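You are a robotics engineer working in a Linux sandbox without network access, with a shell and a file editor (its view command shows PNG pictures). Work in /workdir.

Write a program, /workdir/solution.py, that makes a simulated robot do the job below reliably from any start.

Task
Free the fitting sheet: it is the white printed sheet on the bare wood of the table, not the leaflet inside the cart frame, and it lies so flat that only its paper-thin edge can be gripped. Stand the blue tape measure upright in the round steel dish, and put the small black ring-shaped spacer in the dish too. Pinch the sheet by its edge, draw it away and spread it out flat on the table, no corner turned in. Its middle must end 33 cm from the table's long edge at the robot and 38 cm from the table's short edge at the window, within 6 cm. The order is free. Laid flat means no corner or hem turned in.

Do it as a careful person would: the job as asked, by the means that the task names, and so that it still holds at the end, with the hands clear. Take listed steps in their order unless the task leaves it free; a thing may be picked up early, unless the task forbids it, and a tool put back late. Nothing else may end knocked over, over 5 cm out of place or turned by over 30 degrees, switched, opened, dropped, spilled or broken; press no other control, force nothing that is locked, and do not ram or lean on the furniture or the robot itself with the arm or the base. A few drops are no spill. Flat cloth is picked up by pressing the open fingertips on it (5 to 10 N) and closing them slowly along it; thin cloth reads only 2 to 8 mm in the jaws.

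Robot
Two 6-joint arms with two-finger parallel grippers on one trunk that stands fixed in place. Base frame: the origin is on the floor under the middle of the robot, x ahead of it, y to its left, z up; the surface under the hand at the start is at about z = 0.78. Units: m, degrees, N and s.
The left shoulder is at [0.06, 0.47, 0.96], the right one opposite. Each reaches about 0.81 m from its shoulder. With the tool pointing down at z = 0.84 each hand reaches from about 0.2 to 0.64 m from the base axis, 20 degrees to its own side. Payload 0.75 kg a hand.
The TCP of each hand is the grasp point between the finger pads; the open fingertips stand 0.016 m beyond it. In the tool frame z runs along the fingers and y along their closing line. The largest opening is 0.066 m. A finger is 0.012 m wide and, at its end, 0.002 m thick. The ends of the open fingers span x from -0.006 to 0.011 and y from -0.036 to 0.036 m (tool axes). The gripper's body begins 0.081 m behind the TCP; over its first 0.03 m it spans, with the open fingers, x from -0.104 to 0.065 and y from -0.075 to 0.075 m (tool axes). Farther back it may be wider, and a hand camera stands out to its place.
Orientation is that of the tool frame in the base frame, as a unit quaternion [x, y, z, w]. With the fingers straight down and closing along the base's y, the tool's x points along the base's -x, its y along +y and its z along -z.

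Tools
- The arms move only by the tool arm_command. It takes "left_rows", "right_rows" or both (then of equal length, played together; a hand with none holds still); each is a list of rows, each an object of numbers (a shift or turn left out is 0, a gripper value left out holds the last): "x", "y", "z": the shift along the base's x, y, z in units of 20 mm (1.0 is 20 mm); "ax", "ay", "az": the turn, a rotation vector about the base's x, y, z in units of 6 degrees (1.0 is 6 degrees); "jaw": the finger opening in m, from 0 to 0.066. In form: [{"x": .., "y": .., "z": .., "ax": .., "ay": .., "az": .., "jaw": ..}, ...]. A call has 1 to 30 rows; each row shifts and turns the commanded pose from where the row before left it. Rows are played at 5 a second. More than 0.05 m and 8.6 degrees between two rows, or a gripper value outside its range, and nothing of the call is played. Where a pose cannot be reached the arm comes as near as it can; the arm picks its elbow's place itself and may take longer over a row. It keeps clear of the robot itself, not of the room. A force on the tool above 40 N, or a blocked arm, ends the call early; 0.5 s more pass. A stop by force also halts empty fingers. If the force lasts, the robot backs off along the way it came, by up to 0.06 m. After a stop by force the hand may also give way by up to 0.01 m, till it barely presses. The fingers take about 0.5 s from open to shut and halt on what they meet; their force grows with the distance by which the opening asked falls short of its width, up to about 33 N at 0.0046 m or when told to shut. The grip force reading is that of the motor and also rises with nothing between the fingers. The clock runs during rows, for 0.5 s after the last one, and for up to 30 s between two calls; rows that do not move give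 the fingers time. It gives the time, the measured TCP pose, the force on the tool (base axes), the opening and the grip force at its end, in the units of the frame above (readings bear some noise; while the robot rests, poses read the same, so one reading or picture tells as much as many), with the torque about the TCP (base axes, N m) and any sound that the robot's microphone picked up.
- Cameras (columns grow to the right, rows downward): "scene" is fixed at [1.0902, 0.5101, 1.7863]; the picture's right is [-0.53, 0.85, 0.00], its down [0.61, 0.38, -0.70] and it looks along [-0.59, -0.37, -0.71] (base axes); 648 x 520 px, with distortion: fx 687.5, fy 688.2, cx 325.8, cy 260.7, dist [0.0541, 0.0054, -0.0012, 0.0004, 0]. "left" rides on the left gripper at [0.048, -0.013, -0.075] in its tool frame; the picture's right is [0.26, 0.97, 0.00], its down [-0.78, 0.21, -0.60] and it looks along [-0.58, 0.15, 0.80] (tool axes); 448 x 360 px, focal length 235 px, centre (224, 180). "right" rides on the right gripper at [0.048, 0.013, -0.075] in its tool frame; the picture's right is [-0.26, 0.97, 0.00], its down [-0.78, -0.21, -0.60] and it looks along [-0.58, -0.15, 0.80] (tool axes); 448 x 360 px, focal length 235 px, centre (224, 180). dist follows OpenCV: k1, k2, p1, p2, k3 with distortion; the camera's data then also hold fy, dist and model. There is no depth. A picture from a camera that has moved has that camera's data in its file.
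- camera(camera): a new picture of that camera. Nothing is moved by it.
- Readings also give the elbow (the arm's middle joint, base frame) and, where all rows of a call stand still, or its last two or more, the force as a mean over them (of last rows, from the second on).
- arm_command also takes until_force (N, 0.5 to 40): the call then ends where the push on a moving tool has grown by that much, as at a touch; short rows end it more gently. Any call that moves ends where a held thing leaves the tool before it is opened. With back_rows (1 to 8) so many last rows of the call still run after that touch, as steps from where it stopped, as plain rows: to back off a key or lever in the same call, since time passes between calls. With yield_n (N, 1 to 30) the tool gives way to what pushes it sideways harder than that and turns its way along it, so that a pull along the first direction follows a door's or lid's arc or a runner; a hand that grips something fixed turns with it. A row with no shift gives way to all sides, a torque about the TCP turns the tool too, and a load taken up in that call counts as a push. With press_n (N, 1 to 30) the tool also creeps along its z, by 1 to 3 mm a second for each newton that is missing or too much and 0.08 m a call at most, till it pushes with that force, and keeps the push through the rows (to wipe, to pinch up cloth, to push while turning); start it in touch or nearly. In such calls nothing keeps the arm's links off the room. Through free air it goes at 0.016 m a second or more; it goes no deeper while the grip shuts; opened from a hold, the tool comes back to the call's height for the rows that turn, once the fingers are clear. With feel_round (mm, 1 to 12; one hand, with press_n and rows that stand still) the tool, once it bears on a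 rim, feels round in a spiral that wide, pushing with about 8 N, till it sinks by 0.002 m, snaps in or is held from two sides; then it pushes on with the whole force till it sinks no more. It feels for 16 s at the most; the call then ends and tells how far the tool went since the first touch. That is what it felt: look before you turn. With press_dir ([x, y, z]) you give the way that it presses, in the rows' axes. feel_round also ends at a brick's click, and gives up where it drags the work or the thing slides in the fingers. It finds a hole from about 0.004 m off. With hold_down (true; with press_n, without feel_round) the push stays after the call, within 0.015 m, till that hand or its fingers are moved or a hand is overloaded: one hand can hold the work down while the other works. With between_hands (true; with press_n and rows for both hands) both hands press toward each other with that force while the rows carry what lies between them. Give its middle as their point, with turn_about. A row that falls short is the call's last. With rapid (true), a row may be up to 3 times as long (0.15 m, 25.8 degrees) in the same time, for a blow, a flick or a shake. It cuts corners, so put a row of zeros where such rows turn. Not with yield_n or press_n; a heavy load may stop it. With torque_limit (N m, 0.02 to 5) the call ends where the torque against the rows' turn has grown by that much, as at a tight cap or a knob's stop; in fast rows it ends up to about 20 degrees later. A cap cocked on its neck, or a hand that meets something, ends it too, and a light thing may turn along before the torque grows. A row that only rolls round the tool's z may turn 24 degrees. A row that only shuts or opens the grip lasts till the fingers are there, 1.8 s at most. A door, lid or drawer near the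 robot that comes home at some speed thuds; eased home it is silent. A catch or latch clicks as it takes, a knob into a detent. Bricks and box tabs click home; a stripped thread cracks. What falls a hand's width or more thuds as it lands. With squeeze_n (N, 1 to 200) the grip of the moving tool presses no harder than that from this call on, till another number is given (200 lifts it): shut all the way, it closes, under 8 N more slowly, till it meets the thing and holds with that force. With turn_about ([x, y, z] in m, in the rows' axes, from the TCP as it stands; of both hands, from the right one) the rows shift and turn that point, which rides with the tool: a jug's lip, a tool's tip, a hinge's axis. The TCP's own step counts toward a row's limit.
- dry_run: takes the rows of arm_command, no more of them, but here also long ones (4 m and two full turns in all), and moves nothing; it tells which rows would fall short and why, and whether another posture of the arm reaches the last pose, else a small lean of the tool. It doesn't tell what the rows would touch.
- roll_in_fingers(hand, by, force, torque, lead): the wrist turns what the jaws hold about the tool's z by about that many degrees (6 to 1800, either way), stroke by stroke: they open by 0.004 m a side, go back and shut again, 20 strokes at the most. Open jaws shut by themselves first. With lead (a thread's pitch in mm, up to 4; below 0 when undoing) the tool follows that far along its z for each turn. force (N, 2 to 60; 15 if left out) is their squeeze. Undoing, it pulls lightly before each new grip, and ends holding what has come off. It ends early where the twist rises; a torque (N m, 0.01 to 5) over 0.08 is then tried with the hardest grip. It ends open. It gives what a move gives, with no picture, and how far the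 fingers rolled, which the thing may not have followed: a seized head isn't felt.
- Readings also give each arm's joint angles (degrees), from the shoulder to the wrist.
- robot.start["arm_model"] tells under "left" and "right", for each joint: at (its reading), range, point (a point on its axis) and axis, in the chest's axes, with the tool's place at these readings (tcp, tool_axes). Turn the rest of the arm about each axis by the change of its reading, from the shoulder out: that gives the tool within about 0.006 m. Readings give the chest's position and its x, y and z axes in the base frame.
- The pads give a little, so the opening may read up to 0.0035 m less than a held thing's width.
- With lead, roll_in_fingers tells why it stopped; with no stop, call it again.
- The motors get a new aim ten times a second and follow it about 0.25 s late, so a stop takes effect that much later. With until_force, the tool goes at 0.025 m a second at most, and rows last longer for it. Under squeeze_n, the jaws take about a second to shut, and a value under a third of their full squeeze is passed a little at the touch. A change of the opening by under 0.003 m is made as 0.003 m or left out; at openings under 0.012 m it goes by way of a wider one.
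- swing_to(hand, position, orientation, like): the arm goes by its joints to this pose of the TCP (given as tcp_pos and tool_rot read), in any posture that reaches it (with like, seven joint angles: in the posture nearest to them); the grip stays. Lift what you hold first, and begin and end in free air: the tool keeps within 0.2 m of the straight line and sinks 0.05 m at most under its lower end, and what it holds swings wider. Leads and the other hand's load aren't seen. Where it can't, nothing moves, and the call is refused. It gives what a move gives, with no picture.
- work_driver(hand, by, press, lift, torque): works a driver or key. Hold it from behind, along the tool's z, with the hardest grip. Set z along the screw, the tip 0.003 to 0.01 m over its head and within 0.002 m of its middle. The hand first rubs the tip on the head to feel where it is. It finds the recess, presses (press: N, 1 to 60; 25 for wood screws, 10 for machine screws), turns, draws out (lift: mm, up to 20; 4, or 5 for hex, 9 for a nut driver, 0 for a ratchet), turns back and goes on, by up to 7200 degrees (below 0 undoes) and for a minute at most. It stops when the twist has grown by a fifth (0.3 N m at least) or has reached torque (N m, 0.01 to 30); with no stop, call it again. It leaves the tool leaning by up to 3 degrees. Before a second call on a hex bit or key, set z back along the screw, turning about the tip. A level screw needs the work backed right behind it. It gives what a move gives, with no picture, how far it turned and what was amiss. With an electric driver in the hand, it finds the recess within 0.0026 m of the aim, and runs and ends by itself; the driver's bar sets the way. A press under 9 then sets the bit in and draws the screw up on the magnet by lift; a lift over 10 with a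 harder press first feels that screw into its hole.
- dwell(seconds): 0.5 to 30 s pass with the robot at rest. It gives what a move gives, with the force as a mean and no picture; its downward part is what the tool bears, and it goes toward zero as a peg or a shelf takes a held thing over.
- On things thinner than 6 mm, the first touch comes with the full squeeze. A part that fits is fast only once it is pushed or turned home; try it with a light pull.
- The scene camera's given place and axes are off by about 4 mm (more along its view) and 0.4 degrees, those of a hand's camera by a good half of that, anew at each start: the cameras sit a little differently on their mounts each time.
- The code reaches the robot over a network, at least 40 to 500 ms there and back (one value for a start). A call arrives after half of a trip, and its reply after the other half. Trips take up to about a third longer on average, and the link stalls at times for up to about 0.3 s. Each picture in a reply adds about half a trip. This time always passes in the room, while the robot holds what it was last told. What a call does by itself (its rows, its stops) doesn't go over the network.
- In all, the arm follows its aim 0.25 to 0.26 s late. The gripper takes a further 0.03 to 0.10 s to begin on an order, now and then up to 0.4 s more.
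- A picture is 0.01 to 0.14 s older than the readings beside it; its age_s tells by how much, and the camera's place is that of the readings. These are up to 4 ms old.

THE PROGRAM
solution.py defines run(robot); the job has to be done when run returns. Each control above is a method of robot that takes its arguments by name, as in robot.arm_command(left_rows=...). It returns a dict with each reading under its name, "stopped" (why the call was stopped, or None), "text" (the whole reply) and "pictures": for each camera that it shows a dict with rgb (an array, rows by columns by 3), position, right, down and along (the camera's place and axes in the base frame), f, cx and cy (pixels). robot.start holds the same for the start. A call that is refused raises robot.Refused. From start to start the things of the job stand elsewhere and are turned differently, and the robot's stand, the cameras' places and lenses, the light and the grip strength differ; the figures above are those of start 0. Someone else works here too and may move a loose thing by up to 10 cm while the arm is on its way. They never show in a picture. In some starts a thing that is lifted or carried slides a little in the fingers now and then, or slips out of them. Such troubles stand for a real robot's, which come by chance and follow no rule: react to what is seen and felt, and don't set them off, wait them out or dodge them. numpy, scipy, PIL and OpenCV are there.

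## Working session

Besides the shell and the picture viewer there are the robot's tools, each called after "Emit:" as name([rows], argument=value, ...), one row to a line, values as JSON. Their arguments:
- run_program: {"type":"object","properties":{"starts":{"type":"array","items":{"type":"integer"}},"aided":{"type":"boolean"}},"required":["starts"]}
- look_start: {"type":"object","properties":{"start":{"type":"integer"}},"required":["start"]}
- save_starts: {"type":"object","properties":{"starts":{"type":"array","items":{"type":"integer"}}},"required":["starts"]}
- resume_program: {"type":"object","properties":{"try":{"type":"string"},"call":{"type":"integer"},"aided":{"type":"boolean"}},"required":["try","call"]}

Start 0 reads:
time: 0.0
left_tcp_pos: [0.262, 0.1248, 1.0886]
left_tool_rot: [0.002, 1.0, 0.005, -0.003]
left_contact_force: [0.1, 1.2, -0.7]
left_wrist_torque: [0.02, 0.03, -0.03]
left_grip_width: 0.0661
left_grasp_force: 0.0
left_joint angles: [59.6, 8.9, 0.0, 73.2, 0.1, 98.6, 59.4]
left_elbow: [0.113, 0.3789, 1.247]
right_tcp_pos: [0.3344, -0.1167, 1.0409]
right_tool_rot: [-0.001, 1.0, -0.005, -0.004]
right_contact_force: [-0.5, -0.4, -0.4]
right_wrist_torque: [-0.01, -0.02, 0.03]
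right_grip_width: 0.0661
right_grasp_force: 0.0
right_joint angles: [52.2, 18.2, 0.0, 69.0, 0.0, 93.6, 52.0]
right_elbow: [0.1521, -0.351, 1.2261]
chest position: [0.0001, -0.0, 0.9599]
chest axes: [[1.0, 0.0, 0.0], [0.0, 1.0, 0.0], [0.0, 0.0, 1.0]]
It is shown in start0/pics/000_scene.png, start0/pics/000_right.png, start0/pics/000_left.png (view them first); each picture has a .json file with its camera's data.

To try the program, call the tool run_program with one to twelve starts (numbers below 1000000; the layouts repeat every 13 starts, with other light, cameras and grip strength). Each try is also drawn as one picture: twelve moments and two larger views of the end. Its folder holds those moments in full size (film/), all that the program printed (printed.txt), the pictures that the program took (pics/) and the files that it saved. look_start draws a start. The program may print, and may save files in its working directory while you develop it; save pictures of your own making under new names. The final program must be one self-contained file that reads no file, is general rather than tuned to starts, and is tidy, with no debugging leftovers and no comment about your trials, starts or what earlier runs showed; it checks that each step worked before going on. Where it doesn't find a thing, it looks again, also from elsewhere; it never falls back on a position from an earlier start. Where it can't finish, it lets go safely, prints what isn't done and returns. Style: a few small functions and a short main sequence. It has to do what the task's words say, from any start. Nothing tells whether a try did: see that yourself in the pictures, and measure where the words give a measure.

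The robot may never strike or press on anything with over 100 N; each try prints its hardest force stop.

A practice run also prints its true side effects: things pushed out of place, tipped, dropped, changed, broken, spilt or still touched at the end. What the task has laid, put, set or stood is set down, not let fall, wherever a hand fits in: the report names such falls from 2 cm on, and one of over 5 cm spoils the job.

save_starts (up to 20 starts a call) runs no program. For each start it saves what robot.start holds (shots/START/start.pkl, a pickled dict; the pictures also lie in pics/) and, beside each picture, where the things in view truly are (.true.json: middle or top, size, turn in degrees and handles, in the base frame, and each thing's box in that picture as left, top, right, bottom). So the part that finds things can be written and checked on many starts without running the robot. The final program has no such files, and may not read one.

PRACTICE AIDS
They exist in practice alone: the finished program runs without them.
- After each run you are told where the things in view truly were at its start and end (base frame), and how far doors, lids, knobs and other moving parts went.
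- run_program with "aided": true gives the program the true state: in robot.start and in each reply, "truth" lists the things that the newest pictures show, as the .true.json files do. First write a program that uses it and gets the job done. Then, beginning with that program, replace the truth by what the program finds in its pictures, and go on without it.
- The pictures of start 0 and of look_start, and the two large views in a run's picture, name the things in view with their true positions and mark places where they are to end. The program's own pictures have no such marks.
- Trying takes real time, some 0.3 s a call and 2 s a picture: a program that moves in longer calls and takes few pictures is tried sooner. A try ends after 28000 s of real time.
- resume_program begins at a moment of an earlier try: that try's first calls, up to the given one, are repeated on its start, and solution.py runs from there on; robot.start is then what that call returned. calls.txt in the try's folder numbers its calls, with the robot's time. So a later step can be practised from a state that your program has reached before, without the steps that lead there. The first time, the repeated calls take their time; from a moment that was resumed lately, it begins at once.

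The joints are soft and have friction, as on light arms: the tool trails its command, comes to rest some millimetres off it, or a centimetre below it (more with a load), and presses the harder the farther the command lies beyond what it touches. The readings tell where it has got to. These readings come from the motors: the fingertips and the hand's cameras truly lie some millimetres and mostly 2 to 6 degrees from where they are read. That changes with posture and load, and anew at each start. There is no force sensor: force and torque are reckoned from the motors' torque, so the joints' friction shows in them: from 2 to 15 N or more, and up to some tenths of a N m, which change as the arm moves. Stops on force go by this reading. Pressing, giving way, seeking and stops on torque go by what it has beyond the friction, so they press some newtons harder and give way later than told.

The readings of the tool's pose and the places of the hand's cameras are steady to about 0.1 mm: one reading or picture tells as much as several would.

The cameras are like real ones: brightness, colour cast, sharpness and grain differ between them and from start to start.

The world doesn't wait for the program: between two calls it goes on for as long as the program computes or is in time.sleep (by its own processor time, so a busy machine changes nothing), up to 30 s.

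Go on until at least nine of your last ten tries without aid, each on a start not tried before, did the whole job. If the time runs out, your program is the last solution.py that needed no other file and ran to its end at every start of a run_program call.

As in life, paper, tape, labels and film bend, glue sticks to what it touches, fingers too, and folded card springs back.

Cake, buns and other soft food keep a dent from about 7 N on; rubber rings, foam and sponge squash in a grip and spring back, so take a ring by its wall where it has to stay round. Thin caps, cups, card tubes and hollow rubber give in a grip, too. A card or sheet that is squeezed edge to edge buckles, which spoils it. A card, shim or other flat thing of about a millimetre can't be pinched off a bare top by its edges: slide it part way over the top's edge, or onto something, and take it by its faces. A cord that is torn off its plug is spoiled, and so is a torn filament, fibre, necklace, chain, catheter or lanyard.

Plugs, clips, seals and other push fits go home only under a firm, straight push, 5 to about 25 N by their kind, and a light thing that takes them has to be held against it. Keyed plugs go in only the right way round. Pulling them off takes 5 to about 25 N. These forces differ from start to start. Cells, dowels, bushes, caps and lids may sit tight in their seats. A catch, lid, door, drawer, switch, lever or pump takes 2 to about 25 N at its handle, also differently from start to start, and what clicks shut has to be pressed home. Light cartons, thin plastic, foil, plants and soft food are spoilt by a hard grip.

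```bash
cd /workdir; ls -laR . | head -50; cat start0/pics/*.json; nproc; python3 -c "import cv2, scipy, numpy; print(cv2.__version__, scipy.__version__, numpy.__version__)"
```

```text
.:
total 16
drwxr-xr-x  4 agent agent 4096 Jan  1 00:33 .
drwxr-xr-x 22 root  root  4096 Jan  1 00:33 ..
drwxr-xr-x  2 agent agent 4096 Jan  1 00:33 pics
drwxr-xr-x  3 agent agent 4096 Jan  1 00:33 start0

./pics:
total 8
drwxr-xr-x 2 agent agent 4096 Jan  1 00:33 .
drwxr-xr-x 4 agent agent 4096 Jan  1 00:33 ..

./start0:
total 12
drwxr-xr-x 3 agent agent 4096 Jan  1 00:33 .
drwxr-xr-x 4 agent agent 4096 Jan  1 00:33 ..
drwxr-xr-x 2 agent agent 4096 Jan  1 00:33 pics

./start0/pics:
total 944
drwxr-xr-x 2 agent agent   4096 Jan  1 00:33 .
drwxr-xr-x 3 agent agent   4096 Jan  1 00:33 ..
-rw-r--r-- 1 agent agent    195 Jan  1  1970 000_left.json
-rw-r--r-- 1 agent agent 214960 Jan  1  1970 000_left.png
-rw-r--r-- 1 agent agent    200 Jan  1  1970 000_right.json
-rw-r--r-- 1 agent agent 268990 Jan  1  1970 000_right.png
-rw-r--r-- 1 agent agent    275 Jan  1  1970 000_scene.json
-rw-r--r-- 1 agent agent 455572 Jan  1  1970 000_scene.png
{"position": [0.2143, 0.1112, 1.1636], "right": [-0.2543, 0.967, 0.0104], "down": [0.78, 0.1988, 0.5933], "along": [0.5718, 0.1591, -0.8049], "f": 235.2, "cx": 224.0, "cy": 180.0, "age_s": 0.108}{"position": [0.2866, -0.1038, 1.1161], "right": [0.253, 0.9674, -0.0143], "down": [0.7814, -0.1957, 0.5925], "along": [0.5704, -0.1611, -0.8055], "f": 235.2, "cx": 224.0, "cy": 180.0, "age_s": 0.138}{"position": [1.0902, 0.5101, 1.7863], "right": [-0.5304, 0.8478, 0.0], "down": [0.606, 0.3791, -0.6993], "along": [-0.5929, -0.3709, -0.7148], "f": 687.5, "cx": 325.8, "cy": 260.7, "fy": 688.2, "dist": [0.0541, 0.0054, -0.0012, 0.0004, 0], "model": "radial", "age_s": 0.135}2
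4.12.0 1.16.1 2.3.5
```

View /workdir/start0/pics/000_scene.png

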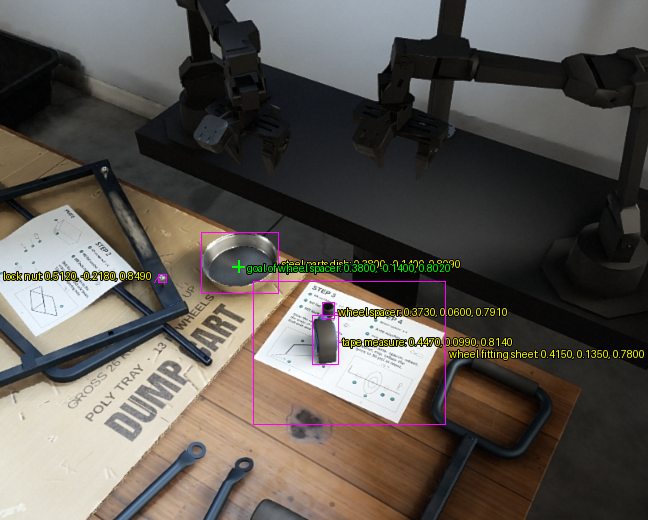

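View /workdir/start0/pics/000_right.png

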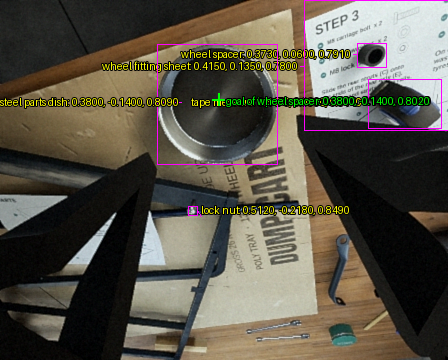

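View /workdir/start0/pics/000_left.png

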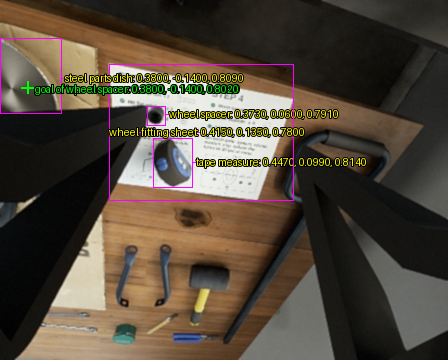

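Emit:
save_starts(starts=[0,1,2,3,4,5,6,7,8,9,10,11,12,13,14,15,16,17,18,19])

```text
shots/0: start.pkl, pics/000_scene.true.json, pics/000_right.true.json, pics/000_left.true.json
shots/1: start.pkl, pics/000_scene.true.json, pics/000_right.true.json, pics/000_left.true.json
shots/2: start.pkl, pics/000_scene.true.json, pics/000_right.true.json, pics/000_left.true.json
shots/3: start.pkl, pics/000_scene.true.json, pics/000_right.true.json, pics/000_left.true.json
shots/4: start.pkl, pics/000_scene.true.json, pics/000_right.true.json, pics/000_left.true.json
shots/5: start.pkl, pics/000_scene.true.json, pics/000_right.true.json, pics/000_left.true.json
shots/6: start.pkl, pics/000_scene.true.json, pics/000_right.true.json, pics/000_left.true.json
shots/7: start.pkl, pics/000_scene.true.json, pics/000_right.true.json, pics/000_left.true.json
shots/8: start.pkl, pics/000_scene.true.json, pics/000_right.true.json, pics/000_left.true.json
shots/9: start.pkl, pics/000_scene.true.json, pics/000_right.true.json, pics/000_left.true.json
shots/10: start.pkl, pics/000_scene.true.json, pics/000_right.true.json, pics/000_left.true.json
shots/11: start.pkl, pics/000_scene.true.json, pics/000_right.true.json, pics/000_left.true.json
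shots/12: start.pkl, pics/000_scene.true.json, pics/000_right.true.json, pics/000_left.true.json
shots/13: start.pkl, pics/000_scene.true.json, pics/000_right.true.json, pics/000_left.true.json
shots/14: start.pkl, pics/000_scene.true.json, pics/000_right.true.json, pics/000_left.true.json
shots/15: start.pkl, pics/000_scene.true.json, pics/000_right.true.json, pics/000_left.true.json
shots/16: start.pkl, pics/000_scene.true.json, pics/000_right.true.json, pics/000_left.true.json
shots/17: start.pkl, pics/000_scene.true.json, pics/000_right.true.json, pics/000_left.true.json
shots/18: start.pkl, pics/000_scene.true.json, pics/000_right.true.json, pics/000_left.true.json
shots/19: start.pkl, pics/000_scene.true.json, pics/000_right.true.json, pics/000_left.true.json
```

```bash
cd /workdir; ls -R shots | head -40; cat shots/0/pics/*.true.json
```

```text
shots:
0
1
10
11
12
13
14
15
16
17
18
19
2
3
4
5
6
7
8
9

shots/0:
pics
start.pkl

shots/0/pics:
000_left.json
000_left.png
000_left.true.json
000_right.json
000_right.png
000_right.true.json
000_scene.json
000_scene.png
000_scene.true.json

shots/1:
pics
start.pkl
{"time_s": 0.0, "things": [{"name": "tape measure", "centre": [0.447, 0.099, 0.814], "size": [0.072, 0.032, 0.067], "yaw": -138.0, "tilt": 1, "foot_top_z": [0.78, 0.847], "box": [153, 138, 192, 187]}, {"name": "parts dish", "top": [0.38, -0.14, 0.802], "size": [0.094, 0.094], "yaw": 90.0}, {"name": "wheel spacer", "centre": [0.373, 0.06, 0.791], "size": [0.024, 0.024, 0.022], "yaw": -141.0, "tilt": 0, "foot_top_z": [0.78, 0.802], "box": [147, 106, 165, 125]}, {"name": "wheel fitting sheet", "centre": [0.415, 0.135, 0.78], "corners": [[0.297, 0.269, 0.78], [0.317, -0.014, 0.78], [0.533, 0.001, 0.78], [0.513, 0.284, 0.78]], "top_z": 0.78, "own_corners": [[0.533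, 0.001, 0.78], [0.513, 0.284, 0.78], [0.297, 0.269, 0.78], [0.317, -0.014, 0.78]], "lies_open": 1.0, "box": [109, 64, 293, 200]}, {"name": "assembly table right end", "top": [0.61, 0.14, 0.78], "size": [0.28, 0.12], "yaw": 90.0}, {"name": "steel parts dish", "centre": [0.38, -0.14, 0.809], "size": [0.15, 0.146, 0.042], "yaw": 90.0, "tilt": 0, "foot_top_z": [0.788, 0.83], "box": [0, 38, 61, 113]}, {"name": "lock nut", "centre": [0.512, -0.218, 0.849], "size": [0.014, 0.014, 0.008], "yaw": 90.0, "tilt": 0, "foot_top_z": [0.845, 0.853]}]}{"time_s": 0.0, "things": [{"name": "tape measure", "centre": [0.447, 0.099, 0.814], "size": [0.072, 0.032, 0.067], "yaw": -138.0, "tilt": 1, "foot_top_z": [0.78, 0.847], "box": [368, 79, 441, 128]}, {"name": "parts dish", "top": [0.38, -0.14, 0.802], "size": [0.094, 0.094], "yaw": 90.0}, {"name": "wheel spacer", "centre": [0.373, 0.06, 0.791], "size": [0.024, 0.024, 0.022], "yaw": -141.0, "tilt": 0, "foot_top_z": [0.78, 0.802], "box": [357, 43, 386, 67]}, {"name": "wheel fitting sheet", "centre": [0.415, 0.135, 0.78], "corners": [[0.297, 0.269, 0.78], [0.317, -0.014, 0.78], [0.533, 0.001, 0.78], [0.513, 0.284, 0.78]], "top_z": 0.78, "own_corners": [[0.533, 0.001, 0.78], [0.513, 0.284, 0.78], [0.297, 0.269, 0.78], [0.317, -0.014, 0.78]], "lies_open": 1.0, "box": [304, 0, 448, 130]}, {"name": "assembly table right end", "top": [0.61, 0.14, 0.78], "size": [0.28, 0.12], "yaw": 90.0}, {"name": "steel parts dish", "centre": [0.38, -0.14, 0.809], "size": [0.15, 0.146, 0.042], "yaw": 90.0, "tilt": 0, "foot_top_z": [0.788, 0.83], "box": [157, 44, 277, 164]}, {"name": "lock nut", "centre": [0.512, -0.218, 0.849], "size": [0.014, 0.014, 0.008], "yaw": 90.0, "tilt": 0, "foot_top_z": [0.845, 0.853], "box": [188, 206, 197, 215]}]}{"time_s": 0.0, "things":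 [{"name": "tape measure", "centre": [0.447, 0.099, 0.814], "size": [0.072, 0.032, 0.067], "yaw": -138.0, "tilt": 1, "foot_top_z": [0.78, 0.847], "box": [312, 315, 338, 364]}, {"name": "parts dish", "top": [0.38, -0.14, 0.802], "size": [0.094, 0.094], "yaw": 90.0}, {"name": "wheel spacer", "centre": [0.373, 0.06, 0.791], "size": [0.024, 0.024, 0.022], "yaw": -141.0, "tilt": 0, "foot_top_z": [0.78, 0.802], "box": [322, 302, 334, 318]}, {"name": "wheel fitting sheet", "centre": [0.415, 0.135, 0.78], "corners": [[0.297, 0.269, 0.78], [0.317, -0.014, 0.78], [0.533, 0.001, 0.78], [0.513, 0.284, 0.78]], "top_z": 0.78, "own_corners": [[0.533, 0.001, 0.78], [0.513, 0.284, 0.78], [0.297, 0.269, 0.78], [0.317, -0.014, 0.78]], "lies_open": 1.0, "box": [253, 281, 445, 424]}, {"name": "assembly table right end", "top": [0.61, 0.14, 0.78], "size": [0.28, 0.12], "yaw": 90.0}, {"name": "steel parts dish", "centre": [0.38, -0.14, 0.809], "size": [0.15, 0.146, 0.042], "yaw": 90.0, "tilt": 0, "foot_top_z": [0.788, 0.83], "box": [201, 232, 278, 293]}, {"name": "lock nut", "centre": [0.512, -0.218, 0.849], "size": [0.014, 0.014, 0.008], "yaw": 90.0, "tilt": 0, "foot_top_z": [0.845, 0.853], "box": [158, 274, 166, 282]}]}
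```

```bash
cd /workdir; python3 - <<'E'
import json,glob
for s in range(20):
    print('---',s)
    seen={}
    for c in ['scene','left','right']:
        for t in json.load(open(f'shots/{s}/pics/000_{c}.true.json'))['things']:
            seen.setdefault(t['name'],t)
    for n,t in seen.items():
        t={k:v for k,v in t.items() if k not in('box','name','own_corners')}
        print(n,t)
    print(open(f'shots/{s}/pics/000_scene.json').read())
E
```

```text
--- 0
tape measure {'centre': [0.447, 0.099, 0.814], 'size': [0.072, 0.032, 0.067], 'yaw': -138.0, 'tilt': 1, 'foot_top_z': [0.78, 0.847]}
parts dish {'top': [0.38, -0.14, 0.802], 'size': [0.094, 0.094], 'yaw': 90.0}
wheel spacer {'centre': [0.373, 0.06, 0.791], 'size': [0.024, 0.024, 0.022], 'yaw': -141.0, 'tilt': 0, 'foot_top_z': [0.78, 0.802]}
wheel fitting sheet {'centre': [0.415, 0.135, 0.78], 'corners': [[0.297, 0.269, 0.78], [0.317, -0.014, 0.78], [0.533, 0.001, 0.78], [0.513, 0.284, 0.78]], 'top_z': 0.78, 'lies_open': 1.0}
assembly table right end {'top': [0.61, 0.14, 0.78], 'size': [0.28, 0.12], 'yaw': 90.0}
steel parts dish {'centre': [0.38, -0.14, 0.809], 'size': [0.15, 0.146, 0.042], 'yaw': 90.0, 'tilt': 0, 'foot_top_z': [0.788, 0.83]}
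lock nut {'centre': [0.512, -0.218, 0.849], 'size': [0.014, 0.014, 0.008], 'yaw': 90.0, 'tilt': 0, 'foot_top_z': [0.845, 0.853]}
{"position": [1.0902, 0.5101, 1.7863], "right": [-0.5304, 0.8478, 0.0], "down": [0.606, 0.3791, -0.6993], "along": [-0.5929, -0.3709, -0.7148], "f": 687.5, "cx": 325.8, "cy": 260.7, "fy": 688.2, "dist": [0.0541, 0.0054, -0.0012, 0.0004, 0], "model": "radial", "age_s": 0.135}
--- 1
tape measure {'centre': [0.402, 0.086, 0.814], 'size': [0.072, 0.032, 0.067], 'yaw': -147.0, 'tilt': 1, 'foot_top_z': [0.78, 0.847]}
parts dish {'top': [0.38, -0.14, 0.802], 'size': [0.094, 0.094], 'yaw': 90.0}
wheel spacer {'centre': [0.484, 0.159, 0.791], 'size': [0.024, 0.024, 0.022], 'yaw': -96.0, 'tilt': 0, 'foot_top_z': [0.78, 0.802]}
wheel fitting sheet {'centre': [0.415, 0.135, 0.78], 'corners': [[0.297, 0.269, 0.78], [0.317, -0.014, 0.78], [0.533, 0.001, 0.78], [0.513, 0.284, 0.78]], 'top_z': 0.78, 'lies_open': 1.0}
assembly table right end {'top': [0.61, 0.14, 0.78], 'size': [0.28, 0.12], 'yaw': 90.0}
steel parts dish {'centre': [0.38, -0.14, 0.809], 'size': [0.15, 0.146, 0.042], 'yaw': 90.0, 'tilt': 0, 'foot_top_z': [0.788, 0.83]}
lock nut {'centre': [0.512, -0.218, 0.849], 'size': [0.014, 0.014, 0.008], 'yaw': 90.0, 'tilt': 0, 'foot_top_z': [0.845, 0.853]}
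{"position": [1.0118, -0.2535, 1.4112], "right": [0.493, 0.87, 0.0], "down": [0.5491, -0.3112, -0.7757], "along": [-0.6749, 0.3824, -0.6311], "f": 567.7, "cx": 325.8, "cy": 260.7, "fy": 568.4, "dist": [0.0541, 0.0054, -0.0012, 0.0004, 0], "model": "radial", "age_s": 0.115}
--- 2
tape measure {'centre': [0.375, 0.137, 0.814], 'size': [0.072, 0.032, 0.067], 'yaw': -13.0, 'tilt': 1, 'foot_top_z': [0.78, 0.847]}
parts dish {'top': [0.38, -0.14, 0.802], 'size': [0.094, 0.094], 'yaw': 90.0}
wheel spacer {'centre': [0.517, 0.082, 0.791], 'size': [0.024, 0.024, 0.022], 'yaw': 149.0, 'tilt': 0, 'foot_top_z': [0.78, 0.802]}
wheel fitting sheet {'centre': [0.415, 0.135, 0.78], 'corners': [[0.297, 0.269, 0.78], [0.317, -0.014, 0.78], [0.533, 0.001, 0.78], [0.513, 0.284, 0.78]], 'top_z': 0.78, 'lies_open': 1.0}
assembly table right end {'top': [0.61, 0.14, 0.78], 'size': [0.28, 0.12], 'yaw': 90.0}
steel parts dish {'centre': [0.38, -0.14, 0.809], 'size': [0.15, 0.146, 0.042], 'yaw': 90.0, 'tilt': 0, 'foot_top_z': [0.788, 0.83]}
lock nut {'centre': [0.512, -0.218, 0.849], 'size': [0.014, 0.014, 0.008], 'yaw': 90.0, 'tilt': 0, 'foot_top_z': [0.845, 0.853]}
{"position": [0.7618, -0.3087, 1.5927], "right": [0.7044, 0.7098, 0.0], "down": [0.572, -0.5677, -0.5921], "along": [-0.4203, 0.4171, -0.8059], "f": 526.0, "cx": 325.8, "cy": 260.7, "fy": 526.6, "dist": [0.0541, 0.0054, -0.0012, 0.0004, 0], "model": "radial", "age_s": 0.126}
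--- 3
tape measure {'centre': [0.367, 0.205, 0.814], 'size': [0.072, 0.032, 0.067], 'yaw': 169.0, 'tilt': 1, 'foot_top_z': [0.78, 0.847]}
parts dish {'top': [0.38, -0.19, 0.802], 'size': [0.094, 0.094], 'yaw': 90.0}
wheel spacer {'centre': [0.479, 0.034, 0.791], 'size': [0.024, 0.024, 0.022], 'yaw': 86.0, 'tilt': 0, 'foot_top_z': [0.78, 0.802]}
wheel fitting sheet {'centre': [0.415, 0.085, 0.78], 'corners': [[0.297, 0.219, 0.78], [0.317, -0.064, 0.78], [0.533, -0.049, 0.78], [0.513, 0.234, 0.78]], 'top_z': 0.78, 'lies_open': 1.0}
assembly table right end {'top': [0.61, 0.09, 0.78], 'size': [0.28, 0.12], 'yaw': 90.0}
steel parts dish {'centre': [0.38, -0.19, 0.809], 'size': [0.15, 0.146, 0.042], 'yaw': 90.0, 'tilt': 0, 'foot_top_z': [0.788, 0.83]}
lock nut {'centre': [0.513, -0.268, 0.849], 'size': [0.014, 0.014, 0.008], 'yaw': 90.0, 'tilt': 0, 'foot_top_z': [0.845, 0.853]}
tow handle {'centre': [0.762, 0.35, 0.793], 'size': [0.198, 0.875, 0.028], 'yaw': 90.0, 'tilt': 0, 'foot_top_z': [0.777, 0.808]}
{"position": [0.8025, 0.5079, 1.4566], "right": [-0.7292, 0.6843, 0.0], "down": [0.4499, 0.4794, -0.7535], "along": [-0.5156, -0.5495, -0.6574], "f": 548.7, "cx": 325.8, "cy": 260.7, "fy": 549.2, "dist": [0.0541, 0.0054, -0.0012, 0.0004, 0], "model": "radial", "age_s": 0.045}
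--- 4
tape measure {'centre': [0.485, 0.204, 0.814], 'size': [0.072, 0.032, 0.067], 'yaw': 78.0, 'tilt': 1, 'foot_top_z': [0.78, 0.847]}
parts dish {'top': [0.38, -0.09, 0.802], 'size': [0.094, 0.094], 'yaw': 90.0}
wheel spacer {'centre': [0.473, 0.061, 0.791], 'size': [0.024, 0.024, 0.022], 'yaw': 145.0, 'tilt': 0, 'foot_top_z': [0.78, 0.802]}
wheel fitting sheet {'centre': [0.415, 0.185, 0.78], 'corners': [[0.297, 0.319, 0.78], [0.317, 0.036, 0.78], [0.533, 0.051, 0.78], [0.513, 0.334, 0.78]], 'top_z': 0.78, 'lies_open': 1.0}
assembly table right end {'top': [0.61, 0.19, 0.78], 'size': [0.28, 0.12], 'yaw': 90.0}
steel parts dish {'centre': [0.38, -0.09, 0.809], 'size': [0.15, 0.146, 0.042], 'yaw': 90.0, 'tilt': 0, 'foot_top_z': [0.788, 0.83]}
lock nut {'centre': [0.512, -0.168, 0.849], 'size': [0.014, 0.014, 0.008], 'yaw': 90.0, 'tilt': 0, 'foot_top_z': [0.845, 0.853]}
{"position": [0.3292, -0.5848, 1.4144], "right": [0.9998, -0.0218, 0.0], "down": [-0.0126, -0.577, -0.8166], "along": [0.0178, 0.8164, -0.5772], "f": 595.0, "cx": 325.8, "cy": 260.7, "fy": 595.7, "dist": [0.0541, 0.0054, -0.0012, 0.0004, 0], "model": "radial", "age_s": 0.113}
--- 5
tape measure {'centre': [0.333, 0.233, 0.814], 'size': [0.072, 0.032, 0.067], 'yaw': 15.0, 'tilt': 1, 'foot_top_z': [0.78, 0.847]}
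parts dish {'top': [0.38, -0.14, 0.802], 'size': [0.094, 0.094], 'yaw': 90.0}
wheel spacer {'centre': [0.479, 0.004, 0.791], 'size': [0.024, 0.024, 0.022], 'yaw': -67.0, 'tilt': 0, 'foot_top_z': [0.78, 0.802]}
wheel fitting sheet {'centre': [0.415, 0.135, 0.78], 'corners': [[0.297, 0.269, 0.78], [0.317, -0.014, 0.78], [0.533, 0.001, 0.78], [0.513, 0.284, 0.78]], 'top_z': 0.78, 'lies_open': 1.0}
assembly table right end {'top': [0.61, 0.14, 0.78], 'size': [0.28, 0.12], 'yaw': 90.0}
steel parts dish {'centre': [0.38, -0.14, 0.809], 'size': [0.15, 0.146, 0.042], 'yaw': 90.0, 'tilt': 0, 'foot_top_z': [0.788, 0.83]}
lock nut {'centre': [0.512, -0.218, 0.849], 'size': [0.014, 0.014, 0.008], 'yaw': 90.0, 'tilt': 0, 'foot_top_z': [0.845, 0.853]}
tow handle {'centre': [0.763, 0.4, 0.793], 'size': [0.198, 0.875, 0.028], 'yaw': 90.0, 'tilt': 0, 'foot_top_z': [0.777, 0.808]}
{"position": [0.4747, 0.7343, 1.4208], "right": [-0.9856, 0.1689, 0.0], "down": [0.102, 0.5957, -0.7967], "along": [-0.1345, -0.7853, -0.6044], "f": 588.4, "cx": 325.8, "cy": 260.7, "fy": 589.1, "dist": [0.0541, 0.0054, -0.0012, 0.0004, 0], "model": "radial", "age_s": 0.099}
--- 6
tape measure {'centre': [0.367, 0.173, 0.814], 'size': [0.072, 0.032, 0.067], 'yaw': 39.0, 'tilt': 1, 'foot_top_z': [0.78, 0.847]}
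parts dish {'top': [0.38, -0.14, 0.802], 'size': [0.094, 0.094], 'yaw': 90.0}
wheel spacer {'centre': [0.377, 0.079, 0.791], 'size': [0.024, 0.024, 0.022], 'yaw': 33.0, 'tilt': 0, 'foot_top_z': [0.78, 0.802]}
wheel fitting sheet {'centre': [0.415, 0.135, 0.78], 'corners': [[0.297, 0.269, 0.78], [0.317, -0.014, 0.78], [0.533, 0.001, 0.78], [0.513, 0.284, 0.78]], 'top_z': 0.78, 'lies_open': 1.0}
assembly table right end {'top': [0.61, 0.14, 0.78], 'size': [0.28, 0.12], 'yaw': 90.0}
steel parts dish {'centre': [0.38, -0.14, 0.809], 'size': [0.15, 0.146, 0.042], 'yaw': 90.0, 'tilt': 0, 'foot_top_z': [0.788, 0.83]}
lock nut {'centre': [0.512, -0.218, 0.849], 'size': [0.014, 0.014, 0.008], 'yaw': 90.0, 'tilt': 0, 'foot_top_z': [0.845, 0.853]}
tow handle {'centre': [0.763, 0.4, 0.793], 'size': [0.198, 0.875, 0.028], 'yaw': 90.0, 'tilt': 0, 'foot_top_z': [0.777, 0.808]}
{"position": [0.8813, -0.2961, 1.5125], "right": [0.6068, 0.7948, 0.0], "down": [0.58, -0.4428, -0.6838], "along": [-0.5435, 0.415, -0.7296], "f": 534.3, "cx": 325.8, "cy": 260.7, "fy": 534.9, "dist": [0.0541, 0.0054, -0.0012, 0.0004, 0], "model": "radial", "age_s": 0.073}
--- 7
tape measure {'centre': [0.456, 0.156, 0.814], 'size': [0.072, 0.032, 0.067], 'yaw': 43.0, 'tilt': 1, 'foot_top_z': [0.78, 0.847]}
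parts dish {'top': [0.38, -0.14, 0.802], 'size': [0.094, 0.094], 'yaw': 90.0}
wheel spacer {'centre': [0.474, 0.057, 0.791], 'size': [0.024, 0.024, 0.022], 'yaw': -69.0, 'tilt': 0, 'foot_top_z': [0.78, 0.802]}
wheel fitting sheet {'centre': [0.415, 0.135, 0.78], 'corners': [[0.297, 0.269, 0.78], [0.317, -0.014, 0.78], [0.533, 0.001, 0.78], [0.513, 0.284, 0.78]], 'top_z': 0.78, 'lies_open': 1.0}
assembly table right end {'top': [0.61, 0.14, 0.78], 'size': [0.28, 0.12], 'yaw': 90.0}
steel parts dish {'centre': [0.38, -0.14, 0.809], 'size': [0.15, 0.146, 0.042], 'yaw': 90.0, 'tilt': 0, 'foot_top_z': [0.788, 0.83]}
lock nut {'centre': [0.512, -0.218, 0.849], 'size': [0.014, 0.014, 0.008], 'yaw': 90.0, 'tilt': 0, 'foot_top_z': [0.845, 0.853]}
{"position": [0.6974, -0.4771, 1.5042], "right": [0.8425, 0.5388, 0.0], "down": [0.3764, -0.5885, -0.7155], "along": [-0.3855, 0.6028, -0.6986], "f": 547.9, "cx": 325.8, "cy": 260.7, "fy": 548.5, "dist": [0.0541, 0.0054, -0.0012, 0.0004, 0], "model": "radial", "age_s": 0.056}
--- 8
tape measure {'centre': [0.332, 0.044, 0.814], 'size': [0.072, 0.032, 0.067], 'yaw': -81.0, 'tilt': 1, 'foot_top_z': [0.78, 0.847]}
parts dish {'top': [0.38, -0.19, 0.802], 'size': [0.094, 0.094], 'yaw': 90.0}
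wheel spacer {'centre': [0.429, 0.102, 0.791], 'size': [0.024, 0.024, 0.022], 'yaw': 131.0, 'tilt': 0, 'foot_top_z': [0.78, 0.802]}
wheel fitting sheet {'centre': [0.415, 0.085, 0.78], 'corners': [[0.297, 0.219, 0.78], [0.317, -0.064, 0.78], [0.533, -0.049, 0.78], [0.513, 0.234, 0.78]], 'top_z': 0.78, 'lies_open': 1.0}
assembly table right end {'top': [0.61, 0.09, 0.78], 'size': [0.28, 0.12], 'yaw': 90.0}
steel parts dish {'centre': [0.38, -0.19, 0.809], 'size': [0.15, 0.146, 0.042], 'yaw': 90.0, 'tilt': 0, 'foot_top_z': [0.788, 0.83]}
lock nut {'centre': [0.512, -0.268, 0.849], 'size': [0.014, 0.014, 0.008], 'yaw': 90.0, 'tilt': 0, 'foot_top_z': [0.845, 0.853]}
{"position": [0.9453, -0.4017, 1.3988], "right": [0.6253, 0.7804, 0.0], "down": [0.4772, -0.3824, -0.7912], "along": [-0.6174, 0.4948, -0.6115], "f": 566.1, "cx": 325.8, "cy": 260.7, "fy": 566.7, "dist": [0.0541, 0.0054, -0.0012, 0.0004, 0], "model": "radial", "age_s": 0.071}
--- 9
tape measure {'centre': [0.349, 0.246, 0.814], 'size': [0.072, 0.032, 0.067], 'yaw': -165.0, 'tilt': 1, 'foot_top_z': [0.78, 0.847]}
parts dish {'top': [0.38, -0.14, 0.802], 'size': [0.094, 0.094], 'yaw': 90.0}
wheel spacer {'centre': [0.364, 0.129, 0.791], 'size': [0.024, 0.024, 0.022], 'yaw': -128.0, 'tilt': 0, 'foot_top_z': [0.78, 0.802]}
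wheel fitting sheet {'centre': [0.415, 0.135, 0.78], 'corners': [[0.297, 0.269, 0.78], [0.317, -0.014, 0.78], [0.533, 0.001, 0.78], [0.513, 0.284, 0.78]], 'top_z': 0.78, 'lies_open': 1.0}
assembly table right end {'top': [0.61, 0.14, 0.78], 'size': [0.28, 0.12], 'yaw': 90.0}
steel parts dish {'centre': [0.38, -0.14, 0.809], 'size': [0.15, 0.146, 0.042], 'yaw': 90.0, 'tilt': 0, 'foot_top_z': [0.788, 0.83]}
lock nut {'centre': [0.512, -0.218, 0.849], 'size': [0.014, 0.014, 0.008], 'yaw': 90.0, 'tilt': 0, 'foot_top_z': [0.845, 0.853]}
tow handle {'centre': [0.763, 0.4, 0.793], 'size': [0.198, 0.875, 0.028], 'yaw': 90.0, 'tilt': 0, 'foot_top_z': [0.777, 0.808]}
{"position": [0.7773, -0.5317, 1.3783], "right": [0.8102, 0.5862, 0.0], "down": [0.3283, -0.4537, -0.8285], "along": [-0.4856, 0.6712, -0.56], "f": 547.5, "cx": 325.8, "cy": 260.7, "fy": 548.1, "dist": [0.0541, 0.0054, -0.0012, 0.0004, 0], "model": "radial", "age_s": 0.089}
--- 10
tape measure {'centre': [0.307, 0.281, 0.814], 'size': [0.072, 0.032, 0.067], 'yaw': 45.0, 'tilt': 0, 'foot_top_z': [0.78, 0.847]}
parts dish {'top': [0.38, -0.09, 0.802], 'size': [0.094, 0.094], 'yaw': 90.0}
wheel spacer {'centre': [0.513, 0.054, 0.791], 'size': [0.024, 0.024, 0.022], 'yaw': 73.0, 'tilt': 0, 'foot_top_z': [0.78, 0.802]}
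wheel fitting sheet {'centre': [0.415, 0.185, 0.78], 'corners': [[0.297, 0.319, 0.78], [0.317, 0.036, 0.78], [0.533, 0.051, 0.78], [0.513, 0.334, 0.78]], 'top_z': 0.78, 'lies_open': 1.0}
assembly table right end {'top': [0.61, 0.19, 0.78], 'size': [0.28, 0.12], 'yaw': 90.0}
steel parts dish {'centre': [0.38, -0.09, 0.809], 'size': [0.15, 0.146, 0.042], 'yaw': 90.0, 'tilt': 0, 'foot_top_z': [0.788, 0.83]}
lock nut {'centre': [0.513, -0.168, 0.849], 'size': [0.014, 0.014, 0.008], 'yaw': 90.0, 'tilt': 0, 'foot_top_z': [0.845, 0.853]}
{"position": [0.8307, -0.2715, 1.5469], "right": [0.7453, 0.6668, 0.0], "down": [0.4959, -0.5543, -0.6684], "along": [-0.4457, 0.4982, -0.7438], "f": 625.7, "cx": 325.8, "cy": 260.7, "fy": 626.4, "dist": [0.0541, 0.0054, -0.0012, 0.0004, 0], "model": "radial", "age_s": 0.092}
--- 11
tape measure {'centre': [0.435, 0.221, 0.814], 'size': [0.072, 0.032, 0.067], 'yaw': 177.0, 'tilt': 0, 'foot_top_z': [0.78, 0.847]}
parts dish {'top': [0.38, -0.14, 0.802], 'size': [0.094, 0.094], 'yaw': 90.0}
wheel spacer {'centre': [0.332, 0.072, 0.791], 'size': [0.024, 0.024, 0.022], 'yaw': 63.0, 'tilt': 0, 'foot_top_z': [0.78, 0.802]}
wheel fitting sheet {'centre': [0.415, 0.135, 0.78], 'corners': [[0.297, 0.269, 0.78], [0.317, -0.014, 0.78], [0.533, 0.001, 0.78], [0.513, 0.284, 0.78]], 'top_z': 0.78, 'lies_open': 1.0}
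assembly table right end {'top': [0.61, 0.14, 0.78], 'size': [0.28, 0.12], 'yaw': 90.0}
steel parts dish {'centre': [0.38, -0.14, 0.809], 'size': [0.15, 0.146, 0.042], 'yaw': 90.0, 'tilt': 0, 'foot_top_z': [0.788, 0.83]}
lock nut {'centre': [0.513, -0.218, 0.849], 'size': [0.014, 0.014, 0.008], 'yaw': 90.0, 'tilt': 0, 'foot_top_z': [0.845, 0.853]}
{"position": [1.0431, -0.1274, 1.4419], "right": [0.3435, 0.9392, 0.0], "down": [0.6201, -0.2268, -0.751], "along": [-0.7053, 0.258, -0.6603], "f": 595.3, "cx": 325.8, "cy": 260.7, "fy": 596.0, "dist": [0.0541, 0.0054, -0.0012, 0.0004, 0], "model": "radial", "age_s": 0.027}
--- 12
tape measure {'centre': [0.423, 0.082, 0.814], 'size': [0.072, 0.032, 0.067], 'yaw': -57.0, 'tilt': 1, 'foot_top_z': [0.78, 0.847]}
parts dish {'top': [0.38, -0.14, 0.802], 'size': [0.094, 0.094], 'yaw': 90.0}
wheel spacer {'centre': [0.459, 0.16, 0.791], 'size': [0.024, 0.024, 0.022], 'yaw': 158.0, 'tilt': 0, 'foot_top_z': [0.78, 0.802]}
wheel fitting sheet {'centre': [0.415, 0.135, 0.78], 'corners': [[0.297, 0.269, 0.78], [0.317, -0.014, 0.78], [0.533, 0.001, 0.78], [0.513, 0.284, 0.78]], 'top_z': 0.78, 'lies_open': 1.0}
assembly table right end {'top': [0.61, 0.14, 0.78], 'size': [0.28, 0.12], 'yaw': 90.0}
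steel parts dish {'centre': [0.38, -0.14, 0.809], 'size': [0.15, 0.146, 0.042], 'yaw': 90.0, 'tilt': 0, 'foot_top_z': [0.788, 0.83]}
lock nut {'centre': [0.512, -0.218, 0.849], 'size': [0.014, 0.014, 0.008], 'yaw': 90.0, 'tilt': 0, 'foot_top_z': [0.845, 0.853]}
{"position": [1.0443, -0.5142, 1.7525], "right": [0.6603, 0.751, 0.0], "down": [0.534, -0.4695, -0.7031], "along": [-0.528, 0.4643, -0.7111], "f": 687.5, "cx": 325.8, "cy": 260.7, "fy": 688.2, "dist": [0.0541, 0.0054, -0.0012, 0.0004, 0], "model": "radial", "age_s": 0.124}
--- 13
tape measure {'centre': [0.447, 0.099, 0.814], 'size': [0.072, 0.032, 0.067], 'yaw': -138.0, 'tilt': 1, 'foot_top_z': [0.78, 0.847]}
parts dish {'top': [0.38, -0.14, 0.802], 'size': [0.094, 0.094], 'yaw': 90.0}
wheel spacer {'centre': [0.373, 0.06, 0.791], 'size': [0.024, 0.024, 0.022], 'yaw': -141.0, 'tilt': 0, 'foot_top_z': [0.78, 0.802]}
wheel fitting sheet {'centre': [0.415, 0.135, 0.78], 'corners': [[0.297, 0.269, 0.78], [0.317, -0.014, 0.78], [0.533, 0.001, 0.78], [0.513, 0.284, 0.78]], 'top_z': 0.78, 'lies_open': 1.0}
assembly table right end {'top': [0.61, 0.14, 0.78], 'size': [0.28, 0.12], 'yaw': 90.0}
steel parts dish {'centre': [0.38, -0.14, 0.809], 'size': [0.15, 0.146, 0.042], 'yaw': 90.0, 'tilt': 0, 'foot_top_z': [0.788, 0.83]}
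lock nut {'centre': [0.512, -0.218, 0.849], 'size': [0.014, 0.014, 0.008], 'yaw': 90.0, 'tilt': 0, 'foot_top_z': [0.845, 0.853]}
{"position": [0.7483, 0.6358, 1.4207], "right": [-0.8624, 0.5062, 0.0], "down": [0.3133, 0.5339, -0.7853], "along": [-0.3975, -0.6773, -0.6191], "f": 566.3, "cx": 325.8, "cy": 260.7, "fy": 566.9, "dist": [0.0541, 0.0054, -0.0012, 0.0004, 0], "model": "radial", "age_s": 0.089}
--- 14
tape measure {'centre': [0.402, 0.086, 0.814], 'size': [0.072, 0.032, 0.067], 'yaw': -147.0, 'tilt': 1, 'foot_top_z': [0.78, 0.847]}
parts dish {'top': [0.38, -0.14, 0.802], 'size': [0.094, 0.094], 'yaw': 90.0}
wheel spacer {'centre': [0.484, 0.159, 0.791], 'size': [0.024, 0.024, 0.022], 'yaw': -96.0, 'tilt': 0, 'foot_top_z': [0.78, 0.802]}
wheel fitting sheet {'centre': [0.415, 0.135, 0.78], 'corners': [[0.297, 0.269, 0.78], [0.317, -0.014, 0.78], [0.533, 0.001, 0.78], [0.513, 0.284, 0.78]], 'top_z': 0.78, 'lies_open': 1.0}
assembly table right end {'top': [0.61, 0.14, 0.78], 'size': [0.28, 0.12], 'yaw': 90.0}
steel parts dish {'centre': [0.38, -0.14, 0.809], 'size': [0.15, 0.146, 0.042], 'yaw': 90.0, 'tilt': 0, 'foot_top_z': [0.788, 0.83]}
lock nut {'centre': [0.512, -0.218, 0.849], 'size': [0.014, 0.014, 0.008], 'yaw': 90.0, 'tilt': 0, 'foot_top_z': [0.845, 0.853]}
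{"position": [0.809, 0.4153, 1.573], "right": [-0.6475, 0.7621, 0.0], "down": [0.5865, 0.4983, -0.6385], "along": [-0.4866, -0.4134, -0.7696], "f": 507.9, "cx": 325.8, "cy": 260.7, "fy": 508.5, "dist": [0.0541, 0.0054, -0.0012, 0.0004, 0], "model": "radial", "age_s": 0.06}
--- 15
tape measure {'centre': [0.375, 0.137, 0.814], 'size': [0.072, 0.032, 0.067], 'yaw': -13.0, 'tilt': 1, 'foot_top_z': [0.78, 0.847]}
parts dish {'top': [0.38, -0.14, 0.802], 'size': [0.094, 0.094], 'yaw': 90.0}
wheel spacer {'centre': [0.517, 0.082, 0.791], 'size': [0.024, 0.024, 0.022], 'yaw': 149.0, 'tilt': 0, 'foot_top_z': [0.78, 0.802]}
wheel fitting sheet {'centre': [0.415, 0.135, 0.78], 'corners': [[0.297, 0.269, 0.78], [0.317, -0.014, 0.78], [0.533, 0.001, 0.78], [0.513, 0.284, 0.78]], 'top_z': 0.78, 'lies_open': 1.0}
assembly table right end {'top': [0.61, 0.14, 0.78], 'size': [0.28, 0.12], 'yaw': 90.0}
steel parts dish {'centre': [0.38, -0.14, 0.809], 'size': [0.15, 0.146, 0.042], 'yaw': 90.0, 'tilt': 0, 'foot_top_z': [0.788, 0.83]}
lock nut {'centre': [0.513, -0.218, 0.849], 'size': [0.014, 0.014, 0.008], 'yaw': 90.0, 'tilt': 0, 'foot_top_z': [0.845, 0.853]}
tow handle {'centre': [0.762, 0.4, 0.793], 'size': [0.198, 0.875, 0.028], 'yaw': 90.0, 'tilt': 0, 'foot_top_z': [0.777, 0.808]}
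{"position": [0.8631, -0.4134, 1.4399], "right": [0.7052, 0.709, 0.0], "down": [0.4621, -0.4596, -0.7585], "along": [-0.5378, 0.5349, -0.6517], "f": 544.4, "cx": 325.8, "cy": 260.7, "fy": 545.0, "dist": [0.0541, 0.0054, -0.0012, 0.0004, 0], "model": "radial", "age_s": 0.045}
--- 16
tape measure {'centre': [0.367, 0.205, 0.814], 'size': [0.072, 0.032, 0.067], 'yaw': 169.0, 'tilt': 1, 'foot_top_z': [0.78, 0.847]}
parts dish {'top': [0.38, -0.19, 0.802], 'size': [0.094, 0.094], 'yaw': 90.0}
wheel spacer {'centre': [0.479, 0.034, 0.791], 'size': [0.024, 0.024, 0.022], 'yaw': 86.0, 'tilt': 0, 'foot_top_z': [0.78, 0.802]}
wheel fitting sheet {'centre': [0.415, 0.085, 0.78], 'corners': [[0.297, 0.219, 0.78], [0.317, -0.064, 0.78], [0.533, -0.049, 0.78], [0.513, 0.234, 0.78]], 'top_z': 0.78, 'lies_open': 1.0}
assembly table right end {'top': [0.61, 0.09, 0.78], 'size': [0.28, 0.12], 'yaw': 90.0}
steel parts dish {'centre': [0.38, -0.19, 0.809], 'size': [0.15, 0.146, 0.042], 'yaw': 90.0, 'tilt': 0, 'foot_top_z': [0.788, 0.83]}
lock nut {'centre': [0.512, -0.268, 0.849], 'size': [0.014, 0.014, 0.008], 'yaw': 90.0, 'tilt': 0, 'foot_top_z': [0.845, 0.853]}
tow handle {'centre': [0.763, 0.35, 0.793], 'size': [0.198, 0.875, 0.028], 'yaw': 90.0, 'tilt': 0, 'foot_top_z': [0.777, 0.808]}
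instruction leaflet {'centre': [0.566, -0.518, 0.797], 'corners': [[0.424, -0.626, 0.801], [0.63, -0.684, 0.79], [0.707, -0.411, 0.788], [0.501, -0.353, 0.806]], 'top_z': 0.806, 'lies_open': 1.0}
{"position": [0.7746, 0.4948, 1.4901], "right": [-0.7385, 0.6743, 0.0], "down": [0.4666, 0.511, -0.7219], "along": [-0.4868, -0.5331, -0.692], "f": 537.2, "cx": 325.8, "cy": 260.7, "fy": 537.8, "dist": [0.0541, 0.0054, -0.0012, 0.0004, 0], "model": "radial", "age_s": 0.018}
--- 17
tape measure {'centre': [0.485, 0.204, 0.814], 'size': [0.072, 0.032, 0.067], 'yaw': 78.0, 'tilt': 1, 'foot_top_z': [0.78, 0.847]}
parts dish {'top': [0.38, -0.09, 0.802], 'size': [0.094, 0.094], 'yaw': 90.0}
wheel spacer {'centre': [0.473, 0.061, 0.791], 'size': [0.024, 0.024, 0.022], 'yaw': 145.0, 'tilt': 0, 'foot_top_z': [0.78, 0.802]}
wheel fitting sheet {'centre': [0.415, 0.185, 0.78], 'corners': [[0.297, 0.319, 0.78], [0.317, 0.036, 0.78], [0.533, 0.051, 0.78], [0.513, 0.334, 0.78]], 'top_z': 0.78, 'lies_open': 1.0}
assembly table right end {'top': [0.61, 0.19, 0.78], 'size': [0.28, 0.12], 'yaw': 90.0}
steel parts dish {'centre': [0.38, -0.09, 0.809], 'size': [0.15, 0.146, 0.042], 'yaw': 90.0, 'tilt': 0, 'foot_top_z': [0.788, 0.83]}
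lock nut {'centre': [0.512, -0.168, 0.849], 'size': [0.014, 0.014, 0.008], 'yaw': 90.0, 'tilt': 0, 'foot_top_z': [0.845, 0.853]}
{"position": [1.2802, -0.1708, 1.6968], "right": [0.3258, 0.9454, 0.0], "down": [0.6345, -0.2186, -0.7414], "along": [-0.7009, 0.2415, -0.6711], "f": 687.5, "cx": 325.8, "cy": 260.7, "fy": 688.2, "dist": [0.0541, 0.0054, -0.0012, 0.0004, 0], "model": "radial", "age_s": 0.049}
--- 18
tape measure {'centre': [0.333, 0.233, 0.814], 'size': [0.072, 0.032, 0.067], 'yaw': 15.0, 'tilt': 1, 'foot_top_z': [0.78, 0.847]}
parts dish {'top': [0.38, -0.14, 0.802], 'size': [0.094, 0.094], 'yaw': 90.0}
wheel spacer {'centre': [0.479, 0.004, 0.791], 'size': [0.024, 0.024, 0.022], 'yaw': -67.0, 'tilt': 0, 'foot_top_z': [0.78, 0.802]}
wheel fitting sheet {'centre': [0.415, 0.135, 0.78], 'corners': [[0.297, 0.269, 0.78], [0.317, -0.014, 0.78], [0.533, 0.001, 0.78], [0.513, 0.284, 0.78]], 'top_z': 0.78, 'lies_open': 1.0}
assembly table right end {'top': [0.61, 0.14, 0.78], 'size': [0.28, 0.12], 'yaw': 90.0}
steel parts dish {'centre': [0.38, -0.14, 0.809], 'size': [0.15, 0.146, 0.042], 'yaw': 90.0, 'tilt': 0, 'foot_top_z': [0.788, 0.83]}
lock nut {'centre': [0.512, -0.218, 0.849], 'size': [0.014, 0.014, 0.008], 'yaw': 90.0, 'tilt': 0, 'foot_top_z': [0.845, 0.853]}
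tow handle {'centre': [0.763, 0.4, 0.793], 'size': [0.198, 0.875, 0.028], 'yaw': 90.0, 'tilt': 0, 'foot_top_z': [0.777, 0.808]}
{"position": [0.7941, 0.3526, 1.6067], "right": [-0.566, 0.8244, 0.0], "down": [0.6668, 0.4578, -0.588], "along": [-0.4848, -0.3329, -0.8088], "f": 495.9, "cx": 325.8, "cy": 260.7, "fy": 496.5, "dist": [0.0541, 0.0054, -0.0012, 0.0004, 0], "model": "radial", "age_s": 0.12}
--- 19
tape measure {'centre': [0.367, 0.173, 0.814], 'size': [0.072, 0.032, 0.067], 'yaw': 39.0, 'tilt': 1, 'foot_top_z': [0.78, 0.847]}
parts dish {'top': [0.38, -0.14, 0.802], 'size': [0.094, 0.094], 'yaw': 90.0}
wheel spacer {'centre': [0.377, 0.079, 0.791], 'size': [0.024, 0.024, 0.022], 'yaw': 33.0, 'tilt': 0, 'foot_top_z': [0.78, 0.802]}
wheel fitting sheet {'centre': [0.415, 0.135, 0.78], 'corners': [[0.297, 0.269, 0.78], [0.317, -0.014, 0.78], [0.533, 0.001, 0.78], [0.513, 0.284, 0.78]], 'top_z': 0.78, 'lies_open': 1.0}
assembly table right end {'top': [0.61, 0.14, 0.78], 'size': [0.28, 0.12], 'yaw': 90.0}
steel parts dish {'centre': [0.38, -0.14, 0.809], 'size': [0.15, 0.146, 0.042], 'yaw': 90.0, 'tilt': 0, 'foot_top_z': [0.788, 0.83]}
lock nut {'centre': [0.512, -0.218, 0.849], 'size': [0.014, 0.014, 0.008], 'yaw': 90.0, 'tilt': 0, 'foot_top_z': [0.845, 0.853]}
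{"position": [0.7666, -0.4799, 1.4509], "right": [0.7989, 0.6015, 0.0], "down": [0.3881, -0.5155, -0.764], "along": [-0.4595, 0.6103, -0.6452], "f": 543.3, "cx": 325.8, "cy": 260.7, "fy": 543.9, "dist": [0.0541, 0.0054, -0.0012, 0.0004, 0], "model": "radial", "age_s": 0.091}
```

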